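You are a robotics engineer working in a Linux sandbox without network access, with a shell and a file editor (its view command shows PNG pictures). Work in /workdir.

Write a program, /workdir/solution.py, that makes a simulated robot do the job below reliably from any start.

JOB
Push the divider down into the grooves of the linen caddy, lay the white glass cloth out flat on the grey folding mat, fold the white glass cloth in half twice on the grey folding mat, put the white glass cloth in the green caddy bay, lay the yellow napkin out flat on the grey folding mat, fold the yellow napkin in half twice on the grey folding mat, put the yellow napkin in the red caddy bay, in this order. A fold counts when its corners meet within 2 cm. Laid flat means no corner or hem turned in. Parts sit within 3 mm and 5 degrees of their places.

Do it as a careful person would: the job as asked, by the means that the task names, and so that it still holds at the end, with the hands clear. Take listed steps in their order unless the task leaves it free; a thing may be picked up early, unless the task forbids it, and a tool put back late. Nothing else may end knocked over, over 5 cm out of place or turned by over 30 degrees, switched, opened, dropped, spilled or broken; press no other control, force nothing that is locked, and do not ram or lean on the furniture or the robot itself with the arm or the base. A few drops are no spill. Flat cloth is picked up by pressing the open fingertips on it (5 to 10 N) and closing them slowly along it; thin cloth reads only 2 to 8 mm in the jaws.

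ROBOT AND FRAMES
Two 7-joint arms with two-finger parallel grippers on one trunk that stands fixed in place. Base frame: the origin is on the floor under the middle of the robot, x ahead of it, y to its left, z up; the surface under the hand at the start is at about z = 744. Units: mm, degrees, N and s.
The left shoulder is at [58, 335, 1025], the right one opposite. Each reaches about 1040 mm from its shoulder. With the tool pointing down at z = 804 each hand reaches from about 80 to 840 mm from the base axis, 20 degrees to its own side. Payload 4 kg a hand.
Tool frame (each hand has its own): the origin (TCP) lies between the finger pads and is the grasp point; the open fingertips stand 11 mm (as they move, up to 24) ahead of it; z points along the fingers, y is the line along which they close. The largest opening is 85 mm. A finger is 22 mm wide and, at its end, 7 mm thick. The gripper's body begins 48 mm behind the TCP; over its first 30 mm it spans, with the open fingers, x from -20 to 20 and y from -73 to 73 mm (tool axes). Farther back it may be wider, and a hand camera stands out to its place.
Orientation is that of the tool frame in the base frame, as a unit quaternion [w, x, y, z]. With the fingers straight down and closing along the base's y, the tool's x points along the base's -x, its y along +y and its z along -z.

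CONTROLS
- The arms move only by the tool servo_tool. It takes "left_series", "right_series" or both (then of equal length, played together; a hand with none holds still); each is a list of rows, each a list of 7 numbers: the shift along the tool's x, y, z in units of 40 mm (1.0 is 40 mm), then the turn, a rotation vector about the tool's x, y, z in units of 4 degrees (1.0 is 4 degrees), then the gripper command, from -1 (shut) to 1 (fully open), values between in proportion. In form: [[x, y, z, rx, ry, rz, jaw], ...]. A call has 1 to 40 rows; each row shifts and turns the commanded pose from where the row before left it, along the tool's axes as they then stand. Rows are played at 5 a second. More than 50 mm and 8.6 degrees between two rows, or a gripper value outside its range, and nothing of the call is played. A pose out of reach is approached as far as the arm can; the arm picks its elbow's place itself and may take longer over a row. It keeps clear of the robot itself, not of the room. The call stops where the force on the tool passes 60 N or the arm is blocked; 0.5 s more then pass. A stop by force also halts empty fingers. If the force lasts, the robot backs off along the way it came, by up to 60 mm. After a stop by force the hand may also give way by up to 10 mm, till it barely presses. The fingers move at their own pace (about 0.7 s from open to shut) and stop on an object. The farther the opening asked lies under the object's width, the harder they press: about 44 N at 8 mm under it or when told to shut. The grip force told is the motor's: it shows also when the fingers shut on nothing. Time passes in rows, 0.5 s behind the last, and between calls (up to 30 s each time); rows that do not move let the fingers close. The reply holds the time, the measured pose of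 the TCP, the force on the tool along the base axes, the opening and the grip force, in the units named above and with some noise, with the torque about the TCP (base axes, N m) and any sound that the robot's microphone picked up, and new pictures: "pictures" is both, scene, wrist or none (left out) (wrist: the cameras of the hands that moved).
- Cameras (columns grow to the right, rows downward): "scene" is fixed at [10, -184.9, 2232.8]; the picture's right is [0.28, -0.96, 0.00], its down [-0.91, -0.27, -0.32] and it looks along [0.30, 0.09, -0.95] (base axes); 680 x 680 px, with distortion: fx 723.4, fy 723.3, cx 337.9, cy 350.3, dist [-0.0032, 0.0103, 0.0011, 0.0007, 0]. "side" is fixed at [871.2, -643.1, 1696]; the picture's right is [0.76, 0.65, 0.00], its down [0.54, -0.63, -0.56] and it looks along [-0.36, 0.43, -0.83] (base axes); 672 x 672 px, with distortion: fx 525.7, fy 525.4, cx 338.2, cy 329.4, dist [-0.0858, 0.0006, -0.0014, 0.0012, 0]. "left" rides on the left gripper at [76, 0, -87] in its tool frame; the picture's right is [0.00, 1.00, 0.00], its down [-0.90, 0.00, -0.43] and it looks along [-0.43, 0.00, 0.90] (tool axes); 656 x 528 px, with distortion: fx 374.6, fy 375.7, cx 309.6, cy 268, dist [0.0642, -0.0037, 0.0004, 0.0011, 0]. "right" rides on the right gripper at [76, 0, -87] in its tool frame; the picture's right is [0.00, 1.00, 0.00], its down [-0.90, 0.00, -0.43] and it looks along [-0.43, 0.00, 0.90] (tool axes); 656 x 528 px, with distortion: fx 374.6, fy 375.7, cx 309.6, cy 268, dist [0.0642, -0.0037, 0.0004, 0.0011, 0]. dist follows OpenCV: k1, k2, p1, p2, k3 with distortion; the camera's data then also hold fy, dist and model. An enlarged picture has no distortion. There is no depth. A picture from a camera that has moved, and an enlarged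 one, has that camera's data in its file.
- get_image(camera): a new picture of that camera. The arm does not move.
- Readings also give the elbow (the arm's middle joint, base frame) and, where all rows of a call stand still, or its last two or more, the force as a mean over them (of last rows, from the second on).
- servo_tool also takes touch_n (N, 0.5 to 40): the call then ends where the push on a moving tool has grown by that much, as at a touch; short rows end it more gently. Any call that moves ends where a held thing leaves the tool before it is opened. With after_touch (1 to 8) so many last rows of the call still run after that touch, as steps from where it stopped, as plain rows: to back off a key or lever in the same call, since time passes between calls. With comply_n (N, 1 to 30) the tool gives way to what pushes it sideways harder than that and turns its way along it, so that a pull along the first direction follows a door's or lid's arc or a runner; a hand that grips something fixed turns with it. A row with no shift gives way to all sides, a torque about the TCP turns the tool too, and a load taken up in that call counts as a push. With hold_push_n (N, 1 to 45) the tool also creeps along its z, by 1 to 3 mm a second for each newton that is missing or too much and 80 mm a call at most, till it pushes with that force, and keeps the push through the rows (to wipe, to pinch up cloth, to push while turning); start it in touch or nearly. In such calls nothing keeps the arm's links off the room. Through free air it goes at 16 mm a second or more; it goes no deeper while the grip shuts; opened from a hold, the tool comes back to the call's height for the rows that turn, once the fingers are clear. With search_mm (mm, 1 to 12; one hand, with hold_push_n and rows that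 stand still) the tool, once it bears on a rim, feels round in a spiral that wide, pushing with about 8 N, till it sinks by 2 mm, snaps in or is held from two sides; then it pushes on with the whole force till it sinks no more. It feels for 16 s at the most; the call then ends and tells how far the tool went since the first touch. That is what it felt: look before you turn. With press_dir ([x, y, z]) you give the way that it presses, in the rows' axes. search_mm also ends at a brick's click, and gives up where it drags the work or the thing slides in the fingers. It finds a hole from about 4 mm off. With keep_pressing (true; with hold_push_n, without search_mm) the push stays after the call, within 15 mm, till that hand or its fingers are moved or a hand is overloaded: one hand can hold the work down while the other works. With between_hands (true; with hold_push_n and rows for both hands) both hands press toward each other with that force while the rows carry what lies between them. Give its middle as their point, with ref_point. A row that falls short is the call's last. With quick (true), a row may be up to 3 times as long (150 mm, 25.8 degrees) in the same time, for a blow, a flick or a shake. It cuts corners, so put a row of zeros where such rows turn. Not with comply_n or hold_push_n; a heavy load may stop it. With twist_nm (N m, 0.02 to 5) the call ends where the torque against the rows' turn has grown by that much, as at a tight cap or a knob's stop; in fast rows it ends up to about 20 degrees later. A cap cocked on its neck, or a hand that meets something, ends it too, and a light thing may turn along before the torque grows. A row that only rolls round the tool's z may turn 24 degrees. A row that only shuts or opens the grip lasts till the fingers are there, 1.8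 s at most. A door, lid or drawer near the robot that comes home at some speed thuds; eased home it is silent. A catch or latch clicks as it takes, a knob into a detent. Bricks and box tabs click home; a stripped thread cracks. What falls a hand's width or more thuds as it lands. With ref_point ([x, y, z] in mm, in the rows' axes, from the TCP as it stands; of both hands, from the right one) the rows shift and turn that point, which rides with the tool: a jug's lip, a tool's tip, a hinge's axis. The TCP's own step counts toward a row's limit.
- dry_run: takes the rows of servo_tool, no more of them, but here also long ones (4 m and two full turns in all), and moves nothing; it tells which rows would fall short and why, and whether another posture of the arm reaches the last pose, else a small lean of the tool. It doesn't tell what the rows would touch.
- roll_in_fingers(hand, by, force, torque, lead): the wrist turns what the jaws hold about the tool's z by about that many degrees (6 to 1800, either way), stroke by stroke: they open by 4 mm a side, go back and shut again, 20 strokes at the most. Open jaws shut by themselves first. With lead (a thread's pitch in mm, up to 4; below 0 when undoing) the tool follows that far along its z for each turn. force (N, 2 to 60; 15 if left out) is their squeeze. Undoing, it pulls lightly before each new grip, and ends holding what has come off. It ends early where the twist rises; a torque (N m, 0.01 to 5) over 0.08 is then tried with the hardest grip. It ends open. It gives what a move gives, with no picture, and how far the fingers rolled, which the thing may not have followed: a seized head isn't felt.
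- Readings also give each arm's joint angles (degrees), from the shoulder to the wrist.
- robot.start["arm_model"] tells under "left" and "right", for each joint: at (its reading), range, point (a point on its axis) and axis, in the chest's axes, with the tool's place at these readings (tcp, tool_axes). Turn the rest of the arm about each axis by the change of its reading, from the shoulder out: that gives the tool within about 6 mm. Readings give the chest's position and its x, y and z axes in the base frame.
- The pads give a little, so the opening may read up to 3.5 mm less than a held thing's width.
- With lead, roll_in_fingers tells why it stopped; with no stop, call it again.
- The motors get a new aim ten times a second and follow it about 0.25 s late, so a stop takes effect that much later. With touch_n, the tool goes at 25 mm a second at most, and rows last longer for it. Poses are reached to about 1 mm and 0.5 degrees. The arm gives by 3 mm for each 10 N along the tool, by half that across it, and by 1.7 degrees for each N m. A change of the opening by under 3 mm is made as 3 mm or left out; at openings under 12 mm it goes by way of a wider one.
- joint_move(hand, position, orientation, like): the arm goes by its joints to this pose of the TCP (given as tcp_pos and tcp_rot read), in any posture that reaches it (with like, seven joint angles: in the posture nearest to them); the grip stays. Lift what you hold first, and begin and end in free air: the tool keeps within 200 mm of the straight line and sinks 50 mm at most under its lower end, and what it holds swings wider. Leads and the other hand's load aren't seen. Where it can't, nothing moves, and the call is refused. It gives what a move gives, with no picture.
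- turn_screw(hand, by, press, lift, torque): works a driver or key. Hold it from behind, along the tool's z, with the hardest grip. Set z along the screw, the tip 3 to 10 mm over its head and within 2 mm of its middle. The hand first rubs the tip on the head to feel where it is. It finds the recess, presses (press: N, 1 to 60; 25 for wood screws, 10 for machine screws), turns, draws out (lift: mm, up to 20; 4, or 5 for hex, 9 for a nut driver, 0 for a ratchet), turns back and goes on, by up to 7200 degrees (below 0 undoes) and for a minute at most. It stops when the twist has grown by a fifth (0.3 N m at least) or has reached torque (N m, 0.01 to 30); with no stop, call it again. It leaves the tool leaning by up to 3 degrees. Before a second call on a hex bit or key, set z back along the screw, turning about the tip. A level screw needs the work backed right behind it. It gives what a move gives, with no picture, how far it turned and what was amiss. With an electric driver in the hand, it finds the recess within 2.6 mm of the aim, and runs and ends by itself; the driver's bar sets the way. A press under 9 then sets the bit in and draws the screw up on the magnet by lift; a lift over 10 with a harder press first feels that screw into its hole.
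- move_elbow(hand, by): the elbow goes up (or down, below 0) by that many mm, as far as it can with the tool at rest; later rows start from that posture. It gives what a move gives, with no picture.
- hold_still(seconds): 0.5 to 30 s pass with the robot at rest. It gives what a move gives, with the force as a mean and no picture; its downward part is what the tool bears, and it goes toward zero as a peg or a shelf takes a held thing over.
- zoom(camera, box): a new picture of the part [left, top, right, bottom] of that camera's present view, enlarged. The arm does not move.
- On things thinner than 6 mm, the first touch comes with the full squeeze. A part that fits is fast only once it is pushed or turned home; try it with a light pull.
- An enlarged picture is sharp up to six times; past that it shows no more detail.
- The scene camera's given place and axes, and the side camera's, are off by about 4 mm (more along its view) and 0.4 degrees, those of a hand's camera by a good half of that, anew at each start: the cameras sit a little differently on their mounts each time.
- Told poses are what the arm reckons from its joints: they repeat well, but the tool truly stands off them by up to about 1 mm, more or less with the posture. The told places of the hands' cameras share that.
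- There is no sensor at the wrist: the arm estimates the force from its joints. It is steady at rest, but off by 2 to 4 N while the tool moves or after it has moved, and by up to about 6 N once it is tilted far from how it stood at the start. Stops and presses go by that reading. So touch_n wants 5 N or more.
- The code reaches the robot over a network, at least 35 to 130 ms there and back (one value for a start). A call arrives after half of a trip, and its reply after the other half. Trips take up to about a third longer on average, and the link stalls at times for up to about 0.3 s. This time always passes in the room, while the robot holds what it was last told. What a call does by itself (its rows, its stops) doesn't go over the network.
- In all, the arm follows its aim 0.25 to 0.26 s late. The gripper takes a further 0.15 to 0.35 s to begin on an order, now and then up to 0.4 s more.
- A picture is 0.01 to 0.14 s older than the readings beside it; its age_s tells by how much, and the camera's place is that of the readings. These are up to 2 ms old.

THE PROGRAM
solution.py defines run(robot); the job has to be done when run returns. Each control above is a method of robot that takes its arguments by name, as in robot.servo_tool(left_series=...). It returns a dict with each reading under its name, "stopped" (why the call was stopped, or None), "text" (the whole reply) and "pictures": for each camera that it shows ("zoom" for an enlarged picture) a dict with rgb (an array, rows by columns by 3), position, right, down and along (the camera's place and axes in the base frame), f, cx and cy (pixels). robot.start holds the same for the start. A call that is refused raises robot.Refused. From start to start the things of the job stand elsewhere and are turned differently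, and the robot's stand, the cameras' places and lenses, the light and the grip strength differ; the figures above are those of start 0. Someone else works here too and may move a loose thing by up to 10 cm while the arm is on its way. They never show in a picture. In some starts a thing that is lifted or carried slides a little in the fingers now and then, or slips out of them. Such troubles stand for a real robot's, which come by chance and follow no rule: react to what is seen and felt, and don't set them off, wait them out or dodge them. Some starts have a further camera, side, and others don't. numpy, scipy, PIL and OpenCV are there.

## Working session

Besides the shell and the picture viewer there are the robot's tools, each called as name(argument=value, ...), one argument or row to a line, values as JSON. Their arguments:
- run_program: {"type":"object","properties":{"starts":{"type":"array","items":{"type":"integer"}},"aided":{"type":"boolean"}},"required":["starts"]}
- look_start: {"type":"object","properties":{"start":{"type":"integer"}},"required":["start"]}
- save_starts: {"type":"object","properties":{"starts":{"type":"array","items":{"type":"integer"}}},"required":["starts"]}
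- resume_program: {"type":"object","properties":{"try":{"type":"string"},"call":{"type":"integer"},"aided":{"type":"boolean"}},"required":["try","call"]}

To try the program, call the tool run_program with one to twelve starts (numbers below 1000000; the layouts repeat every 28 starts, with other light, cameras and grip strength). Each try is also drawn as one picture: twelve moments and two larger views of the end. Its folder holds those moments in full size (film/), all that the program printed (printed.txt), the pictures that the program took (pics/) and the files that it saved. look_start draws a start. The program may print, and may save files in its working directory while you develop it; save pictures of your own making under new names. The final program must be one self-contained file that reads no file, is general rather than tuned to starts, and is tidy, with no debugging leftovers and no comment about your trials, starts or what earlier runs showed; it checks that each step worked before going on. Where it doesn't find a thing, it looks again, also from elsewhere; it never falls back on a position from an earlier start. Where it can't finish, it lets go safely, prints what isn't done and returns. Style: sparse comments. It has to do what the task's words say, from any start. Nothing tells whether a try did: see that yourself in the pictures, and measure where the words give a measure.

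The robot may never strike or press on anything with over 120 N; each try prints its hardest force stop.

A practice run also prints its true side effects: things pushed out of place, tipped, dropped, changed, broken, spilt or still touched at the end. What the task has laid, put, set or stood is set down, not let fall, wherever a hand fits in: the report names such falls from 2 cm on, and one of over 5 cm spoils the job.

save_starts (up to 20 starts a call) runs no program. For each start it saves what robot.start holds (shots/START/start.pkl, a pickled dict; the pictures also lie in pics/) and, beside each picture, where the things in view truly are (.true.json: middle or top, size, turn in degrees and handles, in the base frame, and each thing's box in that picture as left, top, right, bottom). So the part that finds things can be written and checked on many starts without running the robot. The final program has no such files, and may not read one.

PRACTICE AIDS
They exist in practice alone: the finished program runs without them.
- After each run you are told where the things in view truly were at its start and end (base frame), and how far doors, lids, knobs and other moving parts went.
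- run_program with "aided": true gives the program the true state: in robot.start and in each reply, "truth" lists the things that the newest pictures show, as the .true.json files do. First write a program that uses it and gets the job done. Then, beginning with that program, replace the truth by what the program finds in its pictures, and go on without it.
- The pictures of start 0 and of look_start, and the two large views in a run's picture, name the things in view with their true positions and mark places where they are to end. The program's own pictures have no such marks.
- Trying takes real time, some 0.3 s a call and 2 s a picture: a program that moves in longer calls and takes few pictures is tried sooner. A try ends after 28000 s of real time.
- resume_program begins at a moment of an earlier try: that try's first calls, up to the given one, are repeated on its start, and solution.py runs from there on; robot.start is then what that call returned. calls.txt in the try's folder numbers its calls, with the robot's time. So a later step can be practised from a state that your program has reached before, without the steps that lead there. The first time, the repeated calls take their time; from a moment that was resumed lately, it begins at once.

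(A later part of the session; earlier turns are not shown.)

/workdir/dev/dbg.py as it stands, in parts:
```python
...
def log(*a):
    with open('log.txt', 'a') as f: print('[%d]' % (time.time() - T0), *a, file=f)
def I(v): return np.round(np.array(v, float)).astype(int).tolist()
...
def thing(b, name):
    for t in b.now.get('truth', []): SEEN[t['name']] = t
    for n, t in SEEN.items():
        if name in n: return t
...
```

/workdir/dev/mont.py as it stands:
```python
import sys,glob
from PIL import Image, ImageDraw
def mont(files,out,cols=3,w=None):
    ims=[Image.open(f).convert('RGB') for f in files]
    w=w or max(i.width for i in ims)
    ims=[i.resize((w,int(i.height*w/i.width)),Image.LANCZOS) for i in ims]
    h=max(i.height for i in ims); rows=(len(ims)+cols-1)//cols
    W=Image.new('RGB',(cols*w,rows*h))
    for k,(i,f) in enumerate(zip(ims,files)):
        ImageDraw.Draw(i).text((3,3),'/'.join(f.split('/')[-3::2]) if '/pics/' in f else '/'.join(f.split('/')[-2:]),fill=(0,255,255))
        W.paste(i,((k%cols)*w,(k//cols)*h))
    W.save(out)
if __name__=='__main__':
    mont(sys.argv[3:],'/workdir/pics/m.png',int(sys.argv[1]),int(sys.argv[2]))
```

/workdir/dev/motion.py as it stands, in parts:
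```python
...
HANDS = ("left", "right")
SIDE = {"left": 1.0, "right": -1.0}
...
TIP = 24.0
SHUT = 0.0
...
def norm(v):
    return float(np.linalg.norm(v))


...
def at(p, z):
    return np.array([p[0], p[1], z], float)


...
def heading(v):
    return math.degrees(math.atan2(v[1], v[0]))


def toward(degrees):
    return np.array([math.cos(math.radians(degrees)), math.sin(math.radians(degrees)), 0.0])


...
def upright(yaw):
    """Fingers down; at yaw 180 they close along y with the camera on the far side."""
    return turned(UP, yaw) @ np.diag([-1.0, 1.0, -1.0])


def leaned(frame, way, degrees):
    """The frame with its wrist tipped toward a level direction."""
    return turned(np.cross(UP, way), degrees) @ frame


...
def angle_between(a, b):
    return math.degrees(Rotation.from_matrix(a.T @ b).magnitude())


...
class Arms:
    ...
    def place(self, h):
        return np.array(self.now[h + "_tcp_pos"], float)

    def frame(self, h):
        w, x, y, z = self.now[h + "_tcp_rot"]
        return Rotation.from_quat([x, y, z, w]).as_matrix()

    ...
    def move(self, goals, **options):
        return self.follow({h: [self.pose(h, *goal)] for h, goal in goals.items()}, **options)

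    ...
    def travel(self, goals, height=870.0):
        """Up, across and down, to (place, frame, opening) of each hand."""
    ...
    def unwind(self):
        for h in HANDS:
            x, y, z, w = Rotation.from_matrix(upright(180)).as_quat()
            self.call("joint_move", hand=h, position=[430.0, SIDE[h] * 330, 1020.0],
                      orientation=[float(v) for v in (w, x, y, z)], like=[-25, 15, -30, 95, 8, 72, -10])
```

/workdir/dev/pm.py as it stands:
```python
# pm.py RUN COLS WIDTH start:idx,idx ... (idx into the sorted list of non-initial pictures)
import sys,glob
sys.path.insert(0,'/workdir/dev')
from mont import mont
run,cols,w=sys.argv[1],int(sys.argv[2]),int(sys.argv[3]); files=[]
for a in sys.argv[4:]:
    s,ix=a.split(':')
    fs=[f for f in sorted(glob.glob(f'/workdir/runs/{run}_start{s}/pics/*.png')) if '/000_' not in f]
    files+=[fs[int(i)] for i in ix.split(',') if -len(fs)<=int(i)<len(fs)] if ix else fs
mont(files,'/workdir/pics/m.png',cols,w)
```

run_program(
  starts=[11,39,67,95,123,151],
  aided=true,
)

```text
start 11: the program ran to its end; ended at 119 s after 46 calls; force stops 0; side effects: none; picture: runs/025_start11/film.png
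truly, at the start (base frame, mm): linen caddy middle [528.0, -486.0, 761.0], turned -80.0 degrees; divider middle [715.0, -19.0, 781.0], turned -75.0 degrees; white glass cloth middle [453.0, 321.0, 741.0], its own corners [[297.0, 499.0, 741.0], [320.0, 139.0, 741.0], [600.0, 148.0, 741.0], [576.0, 509.0, 741.0]], 100% lying open; grey folding mat top [485.0, -95.0, 744.0], turned -90.0 degrees; green caddy bay top [429.0, -503.0, 747.0], turned -80.0 degrees; yellow napkin middle [661.0, 326.0, 740.0], its own corners [[515.0, 493.0, 741.0], [495.0, 192.0, 741.0], [798.0, 166.0, 741.0], [817.0, 468.0, 742.0]], 100% lying open; red caddy bay top [626.0, -469.0, 747.0], turned -80.0 degrees; slotted rest middle [715.0, -19.0, 752.0], turned -75.0 degrees
truly, at the end (base frame, mm): linen caddy middle [528.0, -486.0, 761.0], turned -80.0 degrees; divider middle [715.0, -19.0, 781.0], turned -75.0 degrees; white glass cloth middle [435.0, -504.0, 752.0], its own corners [[364.0, -414.0, 750.0], [357.0, -433.0, 748.0], [356.0, -427.0, 750.0], [376.0, -421.0, 751.0]], 26% lying open; grey folding mat top [485.0, -95.0, 744.0], turned -90.0 degrees; green caddy bay top [429.0, -503.0, 747.0], turned -80.0 degrees; yellow napkin middle [661.0, 326.0, 740.0], its own corners [[515.0, 493.0, 741.0], [495.0, 192.0, 741.0], [798.0, 166.0, 741.0], [817.0, 468.0, 742.0]], 100% lying open; red caddy bay top [626.0, -469.0, 747.0], turned -80.0 degrees; slotted rest middle [715.0, -19.0, 752.0], turned -75.0 degrees

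start 39: the program ran to its end; ended at 120 s after 46 calls; force stops 0; side effects: none; picture: runs/025_start39/film.png
truly, at the start (base frame, mm): linen caddy middle [528.0, -486.0, 761.0], turned -80.0 degrees; divider middle [715.0, -19.0, 781.0], turned -75.0 degrees; white glass cloth middle [453.0, 321.0, 741.0], its own corners [[297.0, 499.0, 741.0], [320.0, 139.0, 741.0], [600.0, 148.0, 741.0], [576.0, 509.0, 741.0]], 100% lying open; grey folding mat top [485.0, -95.0, 744.0], turned -90.0 degrees; green caddy bay top [429.0, -503.0, 747.0], turned -80.0 degrees; yellow napkin middle [661.0, 326.0, 740.0], its own corners [[515.0, 493.0, 741.0], [495.0, 192.0, 741.0], [798.0, 166.0, 741.0], [817.0, 468.0, 742.0]], 100% lying open; red caddy bay top [626.0, -469.0, 747.0], turned -80.0 degrees; slotted rest middle [715.0, -19.0, 752.0], turned -75.0 degrees
truly, at the end (base frame, mm): linen caddy middle [528.0, -486.0, 761.0], turned -80.0 degrees; divider middle [715.0, -19.0, 781.0], turned -75.0 degrees; white glass cloth middle [620.0, -455.0, 757.0], its own corners [[589.0, -388.0, 752.0], [575.0, -367.0, 762.0], [580.0, -365.0, 788.0], [604.0, -362.0, 781.0]], 27% lying open; grey folding mat top [485.0, -95.0, 744.0], turned -90.0 degrees; green caddy bay top [429.0, -503.0, 747.0], turned -80.0 degrees; yellow napkin middle [661.0, 326.0, 740.0], its own corners [[515.0, 493.0, 741.0], [495.0, 192.0, 741.0], [798.0, 166.0, 741.0], [817.0, 468.0, 742.0]], 100% lying open; red caddy bay top [626.0, -469.0, 747.0], turned -80.0 degrees; slotted rest middle [715.0, -19.0, 752.0], turned -75.0 degrees; leaflet middle [864.0, -378.0, 873.0], turned -91.0 degrees

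start 67: the program ran to its end; ended at 123 s after 46 calls; force stops 0; side effects: none; picture: runs/025_start67/film.png
truly, at the start (base frame, mm): linen caddy middle [528.0, -486.0, 761.0], turned -80.0 degrees; divider middle [715.0, -19.0, 781.0], turned -75.0 degrees; white glass cloth middle [453.0, 321.0, 741.0], its own corners [[297.0, 499.0, 741.0], [320.0, 139.0, 741.0], [600.0, 148.0, 741.0], [576.0, 509.0, 741.0]], 100% lying open; grey folding mat top [485.0, -95.0, 744.0], turned -90.0 degrees; green caddy bay top [429.0, -503.0, 747.0], turned -80.0 degrees; yellow napkin middle [661.0, 326.0, 740.0], its own corners [[515.0, 493.0, 741.0], [495.0, 192.0, 741.0], [798.0, 166.0, 741.0], [817.0, 468.0, 742.0]], 100% lying open; red caddy bay top [626.0, -469.0, 747.0], turned -80.0 degrees; slotted rest middle [715.0, -19.0, 752.0], turned -75.0 degrees
truly, at the end (base frame, mm): linen caddy middle [528.0, -486.0, 761.0], turned -80.0 degrees; divider middle [715.0, -19.0, 781.0], turned -75.0 degrees; white glass cloth middle [432.0, -504.0, 753.0], its own corners [[356.0, -418.0, 751.0], [365.0, -441.0, 748.0], [366.0, -420.0, 748.0], [357.0, -419.0, 749.0]], 28% lying open; grey folding mat top [485.0, -95.0, 744.0], turned -90.0 degrees; green caddy bay top [429.0, -503.0, 747.0], turned -80.0 degrees; yellow napkin middle [661.0, 326.0, 740.0], its own corners [[515.0, 493.0, 741.0], [495.0, 191.0, 741.0], [798.0, 166.0, 741.0], [817.0, 468.0, 742.0]], 100% lying open; red caddy bay top [626.0, -469.0, 747.0], turned -80.0 degrees; slotted rest middle [715.0, -19.0, 752.0], turned -75.0 degrees

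start 95: the program ran to its end; ended at 124 s after 46 calls; force stops 0; side effects: none; picture: runs/025_start95/film.png
truly, at the start (base frame, mm): linen caddy middle [528.0, -486.0, 761.0], turned -80.0 degrees; divider middle [715.0, -19.0, 781.0], turned -75.0 degrees; white glass cloth middle [453.0, 321.0, 741.0], its own corners [[297.0, 499.0, 741.0], [320.0, 139.0, 741.0], [600.0, 148.0, 741.0], [576.0, 509.0, 741.0]], 100% lying open; grey folding mat top [485.0, -95.0, 744.0], turned -90.0 degrees; green caddy bay top [429.0, -503.0, 747.0], turned -80.0 degrees; yellow napkin middle [661.0, 326.0, 740.0], its own corners [[515.0, 493.0, 741.0], [495.0, 192.0, 741.0], [798.0, 166.0, 741.0], [817.0, 468.0, 742.0]], 100% lying open; red caddy bay top [626.0, -469.0, 747.0], turned -80.0 degrees; slotted rest middle [715.0, -19.0, 752.0], turned -75.0 degrees
truly, at the end (base frame, mm): linen caddy middle [528.0, -486.0, 761.0], turned -80.0 degrees; divider middle [715.0, -19.0, 781.0], turned -75.0 degrees; white glass cloth middle [629.0, -472.0, 753.0], its own corners [[533.0, -393.0, 748.0], [584.0, -402.0, 748.0], [565.0, -389.0, 748.0], [544.0, -391.0, 748.0]], 28% lying open; grey folding mat top [485.0, -95.0, 744.0], turned -90.0 degrees; green caddy bay top [429.0, -503.0, 747.0], turned -80.0 degrees; yellow napkin middle [661.0, 326.0, 740.0], its own corners [[515.0, 493.0, 741.0], [495.0, 192.0, 741.0], [798.0, 166.0, 741.0], [817.0, 468.0, 742.0]], 100% lying open; red caddy bay top [626.0, -469.0, 747.0], turned -80.0 degrees; slotted rest middle [715.0, -19.0, 752.0], turned -75.0 degrees; leaflet middle [864.0, -378.0, 873.0], turned -91.0 degrees

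start 123: the program ran to its end; ended at 121 s after 46 calls; force stops 0; side effects: none; picture: runs/025_start123/film.png
truly, at the start (base frame, mm): linen caddy middle [528.0, -486.0, 761.0], turned -80.0 degrees; divider middle [715.0, -19.0, 781.0], turned -75.0 degrees; white glass cloth middle [453.0, 321.0, 741.0], its own corners [[297.0, 499.0, 741.0], [320.0, 139.0, 741.0], [600.0, 148.0, 741.0], [576.0, 509.0, 741.0]], 100% lying open; grey folding mat top [485.0, -95.0, 744.0], turned -90.0 degrees; green caddy bay top [429.0, -503.0, 747.0], turned -80.0 degrees; yellow napkin middle [661.0, 326.0, 740.0], its own corners [[515.0, 493.0, 741.0], [495.0, 192.0, 741.0], [798.0, 166.0, 741.0], [817.0, 468.0, 742.0]], 100% lying open; red caddy bay top [626.0, -469.0, 747.0], turned -80.0 degrees; leaflet middle [864.0, -378.0, 873.0], turned -91.0 degrees; slotted rest middle [715.0, -19.0, 752.0], turned -75.0 degrees
truly, at the end (base frame, mm): linen caddy middle [528.0, -486.0, 761.0], turned -80.0 degrees; divider middle [715.0, -19.0, 781.0], turned -75.0 degrees; white glass cloth middle [429.0, -492.0, 753.0], its own corners [[335.0, -431.0, 749.0], [361.0, -425.0, 748.0], [349.0, -419.0, 750.0], [349.0, -415.0, 751.0]], 28% lying open; grey folding mat top [485.0, -95.0, 744.0], turned -90.0 degrees; green caddy bay top [429.0, -503.0, 747.0], turned -80.0 degrees; yellow napkin middle [661.0, 326.0, 740.0], its own corners [[515.0, 493.0, 741.0], [495.0, 192.0, 741.0], [798.0, 166.0, 741.0], [817.0, 468.0, 742.0]], 100% lying open; red caddy bay top [626.0, -469.0, 747.0], turned -80.0 degrees; slotted rest middle [715.0, -19.0, 752.0], turned -75.0 degrees

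start 151: the program ran to its end; ended at 123 s after 46 calls; force stops 0; side effects: none; picture: runs/025_start151/film.png
truly, at the start (base frame, mm): linen caddy middle [528.0, -486.0, 761.0], turned -80.0 degrees; divider middle [715.0, -19.0, 781.0], turned -75.0 degrees; white glass cloth middle [453.0, 321.0, 741.0], its own corners [[297.0, 499.0, 741.0], [320.0, 139.0, 741.0], [600.0, 148.0, 741.0], [576.0, 509.0, 741.0]], 100% lying open; grey folding mat top [485.0, -95.0, 744.0], turned -90.0 degrees; green caddy bay top [429.0, -503.0, 747.0], turned -80.0 degrees; yellow napkin middle [661.0, 326.0, 740.0], its own corners [[515.0, 493.0, 741.0], [495.0, 192.0, 741.0], [798.0, 166.0, 741.0], [817.0, 468.0, 742.0]], 100% lying open; red caddy bay top [626.0, -469.0, 747.0], turned -80.0 degrees; slotted rest middle [715.0, -19.0, 752.0], turned -75.0 degrees; leaflet middle [864.0, -378.0, 873.0], turned -91.0 degrees
truly, at the end (base frame, mm): linen caddy middle [528.0, -486.0, 761.0], turned -80.0 degrees; divider middle [715.0, -19.0, 781.0], turned -75.0 degrees; white glass cloth middle [622.0, -456.0, 752.0], its own corners [[533.0, -394.0, 749.0], [543.0, -396.0, 748.0], [540.0, -375.0, 749.0], [551.0, -373.0, 751.0]], 28% lying open; grey folding mat top [485.0, -95.0, 744.0], turned -90.0 degrees; green caddy bay top [429.0, -503.0, 747.0], turned -80.0 degrees; yellow napkin middle [661.0, 326.0, 740.0], its own corners [[515.0, 493.0, 741.0], [495.0, 192.0, 741.0], [798.0, 166.0, 741.0], [817.0, 468.0, 742.0]], 100% lying open; red caddy bay top [626.0, -469.0, 747.0], turned -80.0 degrees; slotted rest middle [715.0, -19.0, 752.0], turned -75.0 degrees; leaflet middle [864.0, -378.0, 873.0], turned -91.0 degrees
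```

```bash
cd /workdir; for s in 11 39 67 95 123 151; do echo == $s; grep -A30 before runs/025_start$s/log.txt | grep -v "err\|None"; done; python3 dev/pm.py 025 6 330 11:0,2,4 39:0,2,4 67:0,2,4 95:0,2,4 123:0,2,4 151:0,2,4
```

```text
== 11
[102] before L [5, 12] R [5, 10] [449, -291, 745] [364, 59, 745] 759.0
[116] after 10 L [7, 9] R [-4, 8] [449, -291, 745] [364, 59, 745] 760.0
[128]   edge corr 4.5 width 145
[157]   pinch [(4.1, 26.9, 747), (1.9, 27.2, 745)] 783.0
[186]   hang [775, 779, 771, 776] [(3.5, 26.4), (1.9, 26.9)]
[217]   down a [14, -13, -1, 1] b [-4, 5, 7, -8] spread 28 [745, 745, 746, 748] 776.0 0.26
[226] FOLD2 sinset 16 soff 1 shift 4.3 a [13, -13, -2, 2] b [-3, 5, 6, -9] spread 28 [745, 745, 746, 748] 772.0 0.26
[263]   pinch [(3.2, 27.0, 748)] 778.0
[263]   gripped a [10, -12, 0, 2] b [0, 4, 5, -10] spread 22 [747, 745, 747, 748] 778.0 0.24
[285]   drag a [7, -8, 1, 0] b [-2, 8, 6, -13] spread 22 [748, 745, 747, 748] 828.0 0.21
[306]   in a [9, -8, -2, 0] b [-2, 8, 8, -13] spread 23 [750, 748, 750, 751] 789.0 0.25
[313] END green 22 5 lean 0 a [9, -8, -2, 0] b [-2, 8, 8, -13] spread 23 [750, 748, 750, 751] 784.0 0.26
== 39
[103] before L [6, 11] R [4, 9] [447, -289, 745] [367, 62, 745] 759.0
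[117] after 14 L [8, 6] R [-9, 5] [447, -289, 745] [367, 62, 745] 761.0
[130]   edge corr -4.0 width 145
[175]   pinch [(6.5, 14.6, 746), (4.6, 2.0, 746)] 777.0
[181] STOP stopped in row 3 (right hand): the held thing left the tool; the commanded pose is now the measured one
[181]   hang [746, 747, 745, 745] [(2.3, 4.5), (0.0, 18.7)]
[202]   down a [56, -64, -79, 87] b [-6, 18, 20, -32] spread 175 [745, 747, 745, 755] 791.0 0.2
[214] FOLD2 sinset 16 soff 1 shift 2.7 a [58, -63, -79, 85] b [-7, 15, 18, -26] spread 170 [745, 747, 745, 745] 791.0 0.21
[248]   pinch [(2.3, 22.3, 747)] 788.0
[248]   gripped a [54, -62, -78, 86] b [-7, 13, 16, -22] spread 168 [745, 747, 745, 748] 788.0 0.2
[265]   drag a [-17, -18, 21, 15] b [-5, 12, 11, -18] spread 45 [748, 745, 745, 747] 818.0 0.24
[280]   in a [-18, 6, 7, 6] b [1, 11, 6, -18] spread 44 [752, 762, 788, 781] 790.0 0.26
[285] END red 28 5 lean 0 a [-18, 6, 7, 5] b [1, 11, 6, -18] spread 44 [752, 762, 788, 781] 790.0 0.27
== 67
[104] before L [-3, 15] R [7, 14] [454, -284, 745] [375, 68, 745] 761.0
[117] after 10 L [-3, 12] R [-1, 11] [454, -284, 745] [375, 68, 745] 760.0
[129]   edge corr -4.5 width 144
[164]   pinch [(4.0, 5.2, 747), (3.7, 5.7, 746)] 777.0
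[182]   hang [773, 788, 773, 777] [(1.9, 32.1), (2.8, 3.3)]
[200]   down a [12, -21, 4, 6] b [-1, 0, -5, 6] spread 34 [746, 745, 745, 746] 775.0 0.27
[213] FOLD2 sinset 30 soff 1 shift 5.7 a [11, -21, 4, 6] b [-3, 1, -3, 5] spread 32 [746, 745, 745, 747] 786.0 0.27
[250]   pinch [(3.1, 31.9, 747)] 787.0
[250]   gripped a [10, -21, 5, 6] b [-3, 1, -3, 5] spread 32 [747, 745, 745, 747] 787.0 0.25
[271]   drag a [9, -19, 3, 7] b [-3, 5, -5, 2] spread 29 [747, 745, 745, 746] 833.0 0.23
[292]   in a [7, -17, 4, 7] b [4, -1, -7, 3] spread 25 [751, 748, 748, 749] 794.0 0.26
[299] END green 22 5 lean 0 a [7, -17, 4, 6] b [4, -1, -6, 3] spread 25 [751, 748, 748, 749] 793.0 0.28
== 95
[101] before L [6, 12] R [3, 7] [449, -288, 745] [368, 59, 745] 759.0
[116] after 14 L [8, 8] R [-10, 4] [449, -288, 745] [368, 59, 745] 759.0
[128]   edge corr -5.5 width 144
[163]   pinch [(3.1, 8.5, 747), (2.4, 9.6, 745)] 772.0
[181]   hang [775, 783, 774, 773] [(2.4, 6.0), (2.4, 9.1)]
[198]   down a [13, -18, -2, 8] b [27, -28, -11, 12] spread 63 [745, 745, 745, 745] 775.0 0.28
[211] FOLD2 sinset 30 soff 1 shift 3.0 a [7, -15, -1, 8] b [21, -26, -9, 14] spread 52 [745, 745, 745, 745] 782.0 0.28
[263]   pinch [(6.0, 11.4, 746)] 782.0
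[263]   gripped a [8, -16, -1, 8] b [22, -26, -9, 13] spread 53 [745, 745, 745, 745] 782.0 0.27
[282]   drag a [0, -8, 4, 4] b [24, -29, -8, 13] spread 53 [745, 745, 745, 745] 827.0 0.24
[300]   in a [5, -13, 3, 6] b [23, -26, -9, 12] spread 52 [748, 748, 748, 748] 790.0 0.26
[309] END red 28 5 lean 0 a [5, -13, 3, 5] b [23, -26, -9, 12] spread 52 [748, 748, 748, 748] 780.0 0.28
== 123
[97] before L [7, 10] R [3, 9] [449, -292, 745] [365, 59, 745] 759.0
[110] after 10 L [8, 7] R [-6, 7] [449, -292, 745] [366, 59, 745] 760.0
[123]   edge corr -2.5 width 144
[159]   pinch [(3.2, 9.8, 748), (2.4, 11.0, 746)] 780.0
[177]   hang [775, 776, 771, 775] [(2.4, 6.9), (2.4, 10.9)]
[194]   down a [9, -9, -4, 5] b [5, -9, 3, 1] spread 23 [749, 745, 746, 748] 790.0 0.23
[206] FOLD2 sinset 42 soff 1 shift 3.5 a [4, -5, -2, 3] b [9, -12, 1, 2] spread 23 [749, 745, 746, 748] 787.0 0.25
[247]   pinch [(4.4, 3.5, 747)] 785.0
[247]   gripped a [2, -5, -1, 4] b [10, -12, 1, 1] spread 23 [748, 745, 746, 748] 785.0 0.24
[265]   drag a [1, -7, 0, 6] b [11, -9, 1, -2] spread 22 [748, 745, 746, 748] 817.0 0.23
[285]   in a [-6, -4, 3, 8] b [15, -12, -1, -2] spread 27 [750, 748, 750, 751] 782.0 0.26
[290] END green 22 5 lean 0 a [-6, -5, 3, 7] b [15, -12, -1, -2] spread 27 [749, 748, 750, 751] 781.0 0.28
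== 151
[103] before L [4, 12] R [5, 6] [452, -289, 745] [365, 56, 745] 760.0
[117] after 14 L [6, 8] R [-9, 3] [452, -289, 745] [365, 56, 745] 759.0
[129]   edge corr 0.5 width 145
[161]   pinch [(2.7, 5.4, 747), (2.7, 5.0, 745)] 778.0
[178]   hang [778, 778, 774, 776] [(2.4, 4.2), (2.7, 4.8)]
[197]   down a [8, -16, 4, 4] b [0, -3, 6, -2] spread 25 [747, 745, 745, 747] 781.0 0.25
[208] FOLD2 sinset 42 soff 1 shift 2.7 a [7, -15, 4, 4] b [0, -3, 6, -3] spread 23 [747, 745, 745, 747] 778.0 0.27
[258]   pinch [(6.5, 10.8, 746)] 775.0
[258]   gripped a [4, -14, 6, 5] b [2, -4, 5, -4] spread 22 [747, 745, 745, 747] 775.0 0.26
[274]   drag a [-5, -12, 7, 9] b [2, -3, 5, -5] spread 21 [749, 745, 745, 748] 816.0 0.24
[291]   in a [-8, -11, 9, 10] b [10, 1, 0, -11] spread 28 [749, 748, 749, 751] 775.0 0.27
[297] END red 28 5 lean 0 a [-8, -12, 10, 10] b [10, 1, 0, -11] spread 28 [749, 748, 749, 751] 772.0 0.28
```

View /workdir/pics/m.png

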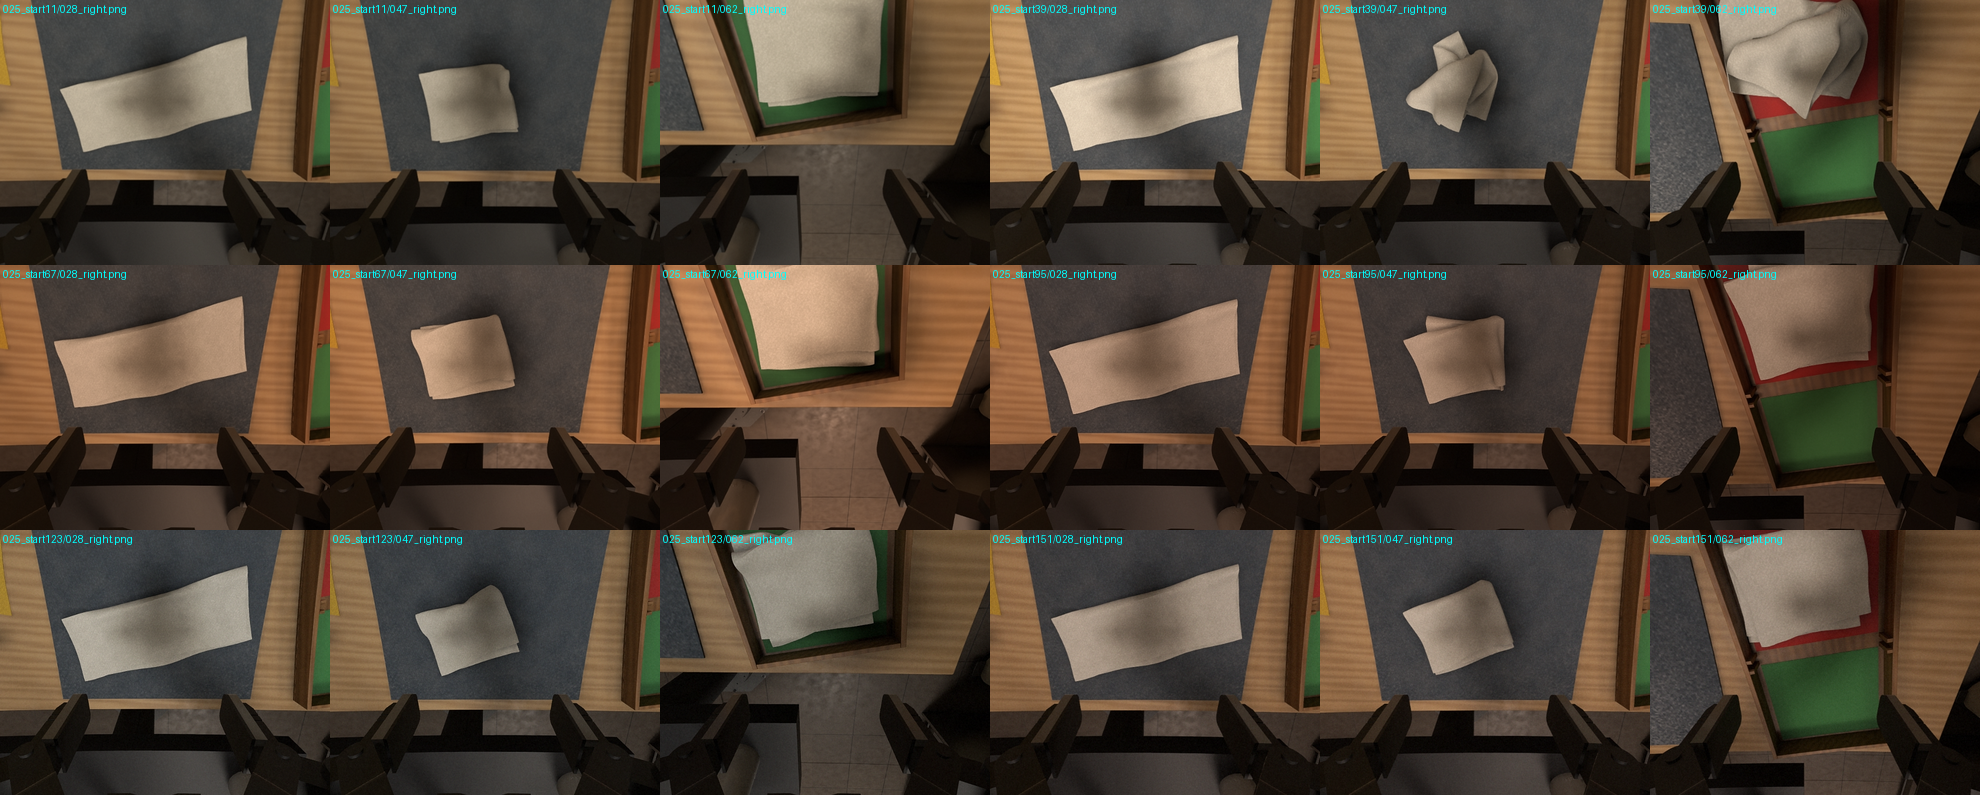

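```bash
cd /workdir
cat > dev/k1.py <<'E'

def two(m, U, sep, z, sl, sr):
    u = toward(U); out = {}
    for h, s in (('left', sl), ('right', sr)):
        o = SIDE[h] * u; f = leaned(upright(heading(o) + 180), o, s); out[h] = (at(m + o * sep / 2, z) - TIP * f[:, 2], f, SHUT)
    return out
def check(b, goal, tag, first=False):
    r = b.travel(goal, 900) if first else b.move(goal, step=40, turn=7)
    e = max(norm(b.place(h) - goal[h][0]) for h in HANDS); a = max(angle_between(b.frame(h), goal[h][1]) for h in HANDS)
    log(tag, 'err', round(e), round(a), 'L', I(b.now['left_joint angles']), 'R', I(b.now['right_joint angles']), (r['stopped'] or '')[:60])
def run(robot):
    b = Arms(robot); mat = np.array(thing(b, 'mat')['top']); b.unwind()
    check(b, two(mat + X * -20 + Y * 20, 35, 110, 800, 8, 0), 'N pinch 35', True)
    m = mat + X * 40 + Y * 130
    for U in (35, 90, 140, 150, 160, 170): check(b, two(m, U, 110, 940, 8, 0), 'N hang %d' % U)
    for U in (160, 150): check(b, two(mat + Y * -40, U, 110, 800, 8, 0), 'N end %d' % U)
    for U in (150, 140, 130): check(b, two(mat + X * -20, U, 110, 800, 0, 8), 'S pinch %d' % U)
    m = mat + X * -90 + Y * 150
    for U in (130, 70, 20, 10, 0): check(b, two(m, U, 110, 940, 0, 8), 'S hang %d' % U)
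    check(b, two(mat + X * -60 + Y * -20, 10, 110, 800, 0, 8), 'S end 10')
X = np.array([1., 0, 0]); Y = np.array([0, 1., 0])
E
cat dev/motion.py dev/view.py dev/dbg.py dev/k1.py > solution.py; python3 -c "import solution"
```

```text
(no output)
```

run_program(
  starts=[1,8,13,14,18,9],
  aided=true,
)

```text
start 1: the program ran to its end; ended at 53 s after 20 calls; force stops 0; side effects: none; picture: runs/026_start1/film.png
truly, at the start (base frame, mm): linen caddy middle [565.0, -583.0, 761.0], turned -84.0 degrees; divider middle [782.0, -137.0, 781.0], turned -112.0 degrees; white glass cloth middle [470.0, 184.0, 741.0], its own corners [[320.0, 367.0, 740.0], [331.0, 6.0, 741.0], [611.0, 7.0, 748.0], [599.0, 368.0, 741.0]], 100% lying open; grey folding mat top [535.0, -195.0, 744.0], turned -90.0 degrees; green caddy bay top [465.0, -593.0, 747.0], turned -84.0 degrees; yellow napkin middle [682.0, 192.0, 740.0], its own corners [[537.0, 360.0, 741.0], [515.0, 58.0, 741.0], [818.0, 31.0, 741.0], [839.0, 333.0, 742.0]], 100% lying open; red caddy bay top [664.0, -573.0, 747.0], turned -84.0 degrees; slotted rest middle [782.0, -137.0, 752.0], turned -112.0 degrees
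truly, at the end (base frame, mm): linen caddy middle [565.0, -583.0, 761.0], turned -84.0 degrees; divider middle [782.0, -137.0, 781.0], turned -112.0 degrees; white glass cloth middle [470.0, 184.0, 741.0], its own corners [[320.0, 367.0, 740.0], [331.0, 6.0, 741.0], [611.0, 7.0, 748.0], [599.0, 368.0, 741.0]], 100% lying open; grey folding mat top [535.0, -195.0, 744.0], turned -90.0 degrees; green caddy bay top [465.0, -593.0, 747.0], turned -84.0 degrees; yellow napkin middle [682.0, 192.0, 740.0], its own corners [[537.0, 360.0, 741.0], [515.0, 58.0, 741.0], [818.0, 31.0, 741.0], [839.0, 333.0, 742.0]], 100% lying open; red caddy bay top [664.0, -573.0, 747.0], turned -84.0 degrees; slotted rest middle [782.0, -137.0, 752.0], turned -112.0 degrees

start 8: the program ran to its end; ended at 51 s after 20 calls; force stops 0; side effects: none; picture: runs/026_start8/film.png
truly, at the start (base frame, mm): linen caddy middle [484.0, -579.0, 761.0], turned -92.0 degrees; divider middle [662.0, -155.0, 781.0], turned -79.0 degrees; white glass cloth middle [376.0, 200.0, 741.0], its own corners [[197.0, 332.0, 706.0], [292.0, -10.0, 745.0], [561.0, 69.0, 742.0], [448.0, 412.0, 741.0]], 100% lying open; grey folding mat top [435.0, -195.0, 744.0], turned -90.0 degrees; green caddy bay top [384.0, -576.0, 747.0], turned -92.0 degrees; yellow napkin middle [655.0, 148.0, 741.0], its own corners [[500.0, 307.0, 741.0], [496.0, 5.0, 746.0], [800.0, -5.0, 741.0], [804.0, 297.0, 742.0]], 100% lying open; red caddy bay top [583.0, -582.0, 747.0], turned -92.0 degrees; leaflet middle [814.0, -479.0, 873.0], turned -90.0 degrees; slotted rest middle [662.0, -155.0, 752.0], turned -79.0 degrees
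truly, at the end (base frame, mm): linen caddy middle [484.0, -579.0, 761.0], turned -92.0 degrees; divider middle [662.0, -155.0, 781.0], turned -79.0 degrees; white glass cloth middle [376.0, 200.0, 741.0], its own corners [[197.0, 332.0, 706.0], [292.0, -10.0, 745.0], [561.0, 69.0, 742.0], [448.0, 412.0, 741.0]], 100% lying open; grey folding mat top [435.0, -195.0, 744.0], turned -90.0 degrees; green caddy bay top [384.0, -576.0, 747.0], turned -92.0 degrees; yellow napkin middle [655.0, 148.0, 741.0], its own corners [[500.0, 307.0, 741.0], [496.0, 5.0, 746.0], [800.0, -5.0, 741.0], [804.0, 297.0, 742.0]], 100% lying open; red caddy bay top [583.0, -582.0, 747.0], turned -92.0 degrees; slotted rest middle [662.0, -155.0, 752.0], turned -79.0 degrees

start 13: the program ran to its end; ended at 50 s after 20 calls; force stops 0; side effects: none; picture: runs/026_start13/film.png
truly, at the start (base frame, mm): linen caddy middle [479.0, -484.0, 761.0], turned -80.0 degrees; divider middle [658.0, -112.0, 781.0], turned -103.0 degrees; white glass cloth middle [384.0, 290.0, 741.0], its own corners [[221.0, 462.0, 740.0], [258.0, 103.0, 746.0], [538.0, 123.0, 744.0], [500.0, 482.0, 741.0]], 100% lying open; grey folding mat top [435.0, -95.0, 744.0], turned -90.0 degrees; green caddy bay top [381.0, -501.0, 747.0], turned -80.0 degrees; yellow napkin middle [615.0, 311.0, 740.0], its own corners [[423.0, 422.0, 741.0], [502.0, 131.0, 741.0], [797.0, 204.0, 741.0], [717.0, 496.0, 742.0]], 100% lying open; red caddy bay top [578.0, -468.0, 747.0], turned -80.0 degrees; slotted rest middle [658.0, -112.0, 752.0], turned -103.0 degrees; leaflet middle [814.0, -370.0, 873.0], turned -90.0 degrees
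truly, at the end (base frame, mm): linen caddy middle [479.0, -484.0, 761.0], turned -80.0 degrees; divider middle [658.0, -112.0, 781.0], turned -103.0 degrees; white glass cloth middle [384.0, 290.0, 741.0], its own corners [[221.0, 462.0, 740.0], [258.0, 103.0, 746.0], [538.0, 123.0, 744.0], [500.0, 482.0, 741.0]], 100% lying open; grey folding mat top [435.0, -95.0, 744.0], turned -90.0 degrees; green caddy bay top [381.0, -501.0, 747.0], turned -80.0 degrees; yellow napkin middle [615.0, 311.0, 740.0], its own corners [[423.0, 422.0, 741.0], [502.0, 131.0, 741.0], [797.0, 204.0, 741.0], [717.0, 496.0, 742.0]], 100% lying open; red caddy bay top [578.0, -468.0, 747.0], turned -80.0 degrees; slotted rest middle [658.0, -112.0, 752.0], turned -103.0 degrees

start 14: the program ran to its end; ended at 55 s after 20 calls; force stops 0; side effects: none; picture: runs/026_start14/film.png
truly, at the start (base frame, mm): linen caddy middle [601.0, -518.0, 761.0], turned -89.0 degrees; divider middle [796.0, -82.0, 781.0], turned -90.0 degrees; white glass cloth middle [525.0, 227.0, 741.0], its own corners [[379.0, 413.0, 741.0], [382.0, 52.0, 741.0], [662.0, 46.0, 746.0], [659.0, 407.0, 742.0]], 100% lying open; grey folding mat top [585.0, -145.0, 744.0], turned -90.0 degrees; green caddy bay top [501.0, -521.0, 747.0], turned -89.0 degrees; yellow napkin middle [767.0, 269.0, 740.0], its own corners [[592.0, 405.0, 741.0], [630.0, 105.0, 741.0], [932.0, 138.0, 741.0], [893.0, 438.0, 742.0]], 100% lying open; red caddy bay top [701.0, -516.0, 747.0], turned -89.0 degrees; slotted rest middle [796.0, -82.0, 752.0], turned -90.0 degrees
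truly, at the end (base frame, mm): linen caddy middle [601.0, -518.0, 761.0], turned -89.0 degrees; divider middle [796.0, -82.0, 781.0], turned -90.0 degrees; white glass cloth middle [525.0, 227.0, 741.0], its own corners [[379.0, 413.0, 741.0], [382.0, 52.0, 741.0], [662.0, 46.0, 746.0], [659.0, 407.0, 742.0]], 100% lying open; grey folding mat top [585.0, -145.0, 744.0], turned -90.0 degrees; green caddy bay top [501.0, -521.0, 747.0], turned -89.0 degrees; yellow napkin middle [767.0, 269.0, 740.0], its own corners [[592.0, 405.0, 741.0], [630.0, 105.0, 741.0], [932.0, 138.0, 741.0], [893.0, 438.0, 742.0]], 100% lying open; red caddy bay top [701.0, -516.0, 747.0], turned -89.0 degrees; slotted rest middle [796.0, -82.0, 752.0], turned -90.0 degrees

start 18: the program ran to its end; ended at 52 s after 20 calls; force stops 0; side effects: none; picture: runs/026_start18/film.png
truly, at the start (base frame, mm): linen caddy middle [624.0, -434.0, 761.0], turned -173.0 degrees; divider middle [817.0, 83.0, 781.0], turned -85.0 degrees; white glass cloth middle [531.0, 399.0, 741.0], its own corners [[443.0, 619.0, 741.0], [355.0, 273.0, 716.0], [611.0, 186.0, 746.0], [710.0, 534.0, 741.0]], 100% lying open; grey folding mat top [585.0, 5.0, 744.0], turned -90.0 degrees; green caddy bay top [613.0, -335.0, 747.0], turned -173.0 degrees; yellow napkin middle [797.0, 333.0, 741.0], its own corners [[679.0, 521.0, 741.0], [613.0, 225.0, 742.0], [908.0, 153.0, 741.0], [974.0, 448.0, 742.0]], 100% lying open; red caddy bay top [635.0, -533.0, 747.0], turned -173.0 degrees; slotted rest middle [817.0, 83.0, 752.0], turned -85.0 degrees
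truly, at the end (base frame, mm): linen caddy middle [624.0, -434.0, 761.0], turned -173.0 degrees; divider middle [817.0, 83.0, 781.0], turned -85.0 degrees; white glass cloth middle [531.0, 399.0, 741.0], its own corners [[443.0, 619.0, 741.0], [355.0, 273.0, 716.0], [611.0, 186.0, 746.0], [710.0, 534.0, 741.0]], 100% lying open; grey folding mat top [585.0, 5.0, 744.0], turned -90.0 degrees; green caddy bay top [613.0, -335.0, 747.0], turned -173.0 degrees; yellow napkin middle [797.0, 333.0, 741.0], its own corners [[679.0, 521.0, 741.0], [613.0, 225.0, 742.0], [908.0, 153.0, 741.0], [974.0, 448.0, 742.0]], 100% lying open; red caddy bay top [635.0, -533.0, 747.0], turned -173.0 degrees; slotted rest middle [817.0, 83.0, 752.0], turned -85.0 degrees

start 9: the program ran to its end; ended at 54 s after 20 calls; force stops 0; side effects: none; picture: runs/026_start9/film.png
truly, at the start (base frame, mm): linen caddy middle [516.0, -378.0, 761.0], turned -87.0 degrees; divider middle [706.0, -34.0, 781.0], turned -92.0 degrees; white glass cloth middle [408.0, 357.0, 741.0], its own corners [[255.0, 530.0, 720.0], [281.0, 171.0, 741.0], [560.0, 188.0, 747.0], [526.0, 548.0, 741.0]], 100% lying open; grey folding mat top [485.0, 5.0, 744.0], turned -90.0 degrees; green caddy bay top [416.0, -383.0, 747.0], turned -87.0 degrees; yellow napkin middle [656.0, 383.0, 741.0], its own corners [[463.0, 492.0, 741.0], [545.0, 201.0, 745.0], [839.0, 278.0, 741.0], [756.0, 569.0, 742.0]], 100% lying open; red caddy bay top [616.0, -373.0, 747.0], turned -87.0 degrees; slotted rest middle [706.0, -34.0, 752.0], turned -92.0 degrees; leaflet middle [857.0, -289.0, 873.0], turned -92.0 degrees
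truly, at the end (base frame, mm): linen caddy middle [516.0, -378.0, 761.0], turned -87.0 degrees; divider middle [706.0, -34.0, 781.0], turned -92.0 degrees; white glass cloth middle [408.0, 357.0, 741.0], its own corners [[255.0, 530.0, 720.0], [281.0, 171.0, 741.0], [560.0, 188.0, 747.0], [526.0, 548.0, 741.0]], 100% lying open; grey folding mat top [485.0, 5.0, 744.0], turned -90.0 degrees; green caddy bay top [416.0, -383.0, 747.0], turned -87.0 degrees; yellow napkin middle [656.0, 383.0, 741.0], its own corners [[463.0, 492.0, 741.0], [545.0, 201.0, 745.0], [839.0, 278.0, 741.0], [756.0, 569.0, 742.0]], 100% lying open; red caddy bay top [616.0, -373.0, 747.0], turned -87.0 degrees; slotted rest middle [706.0, -34.0, 752.0], turned -92.0 degrees
```

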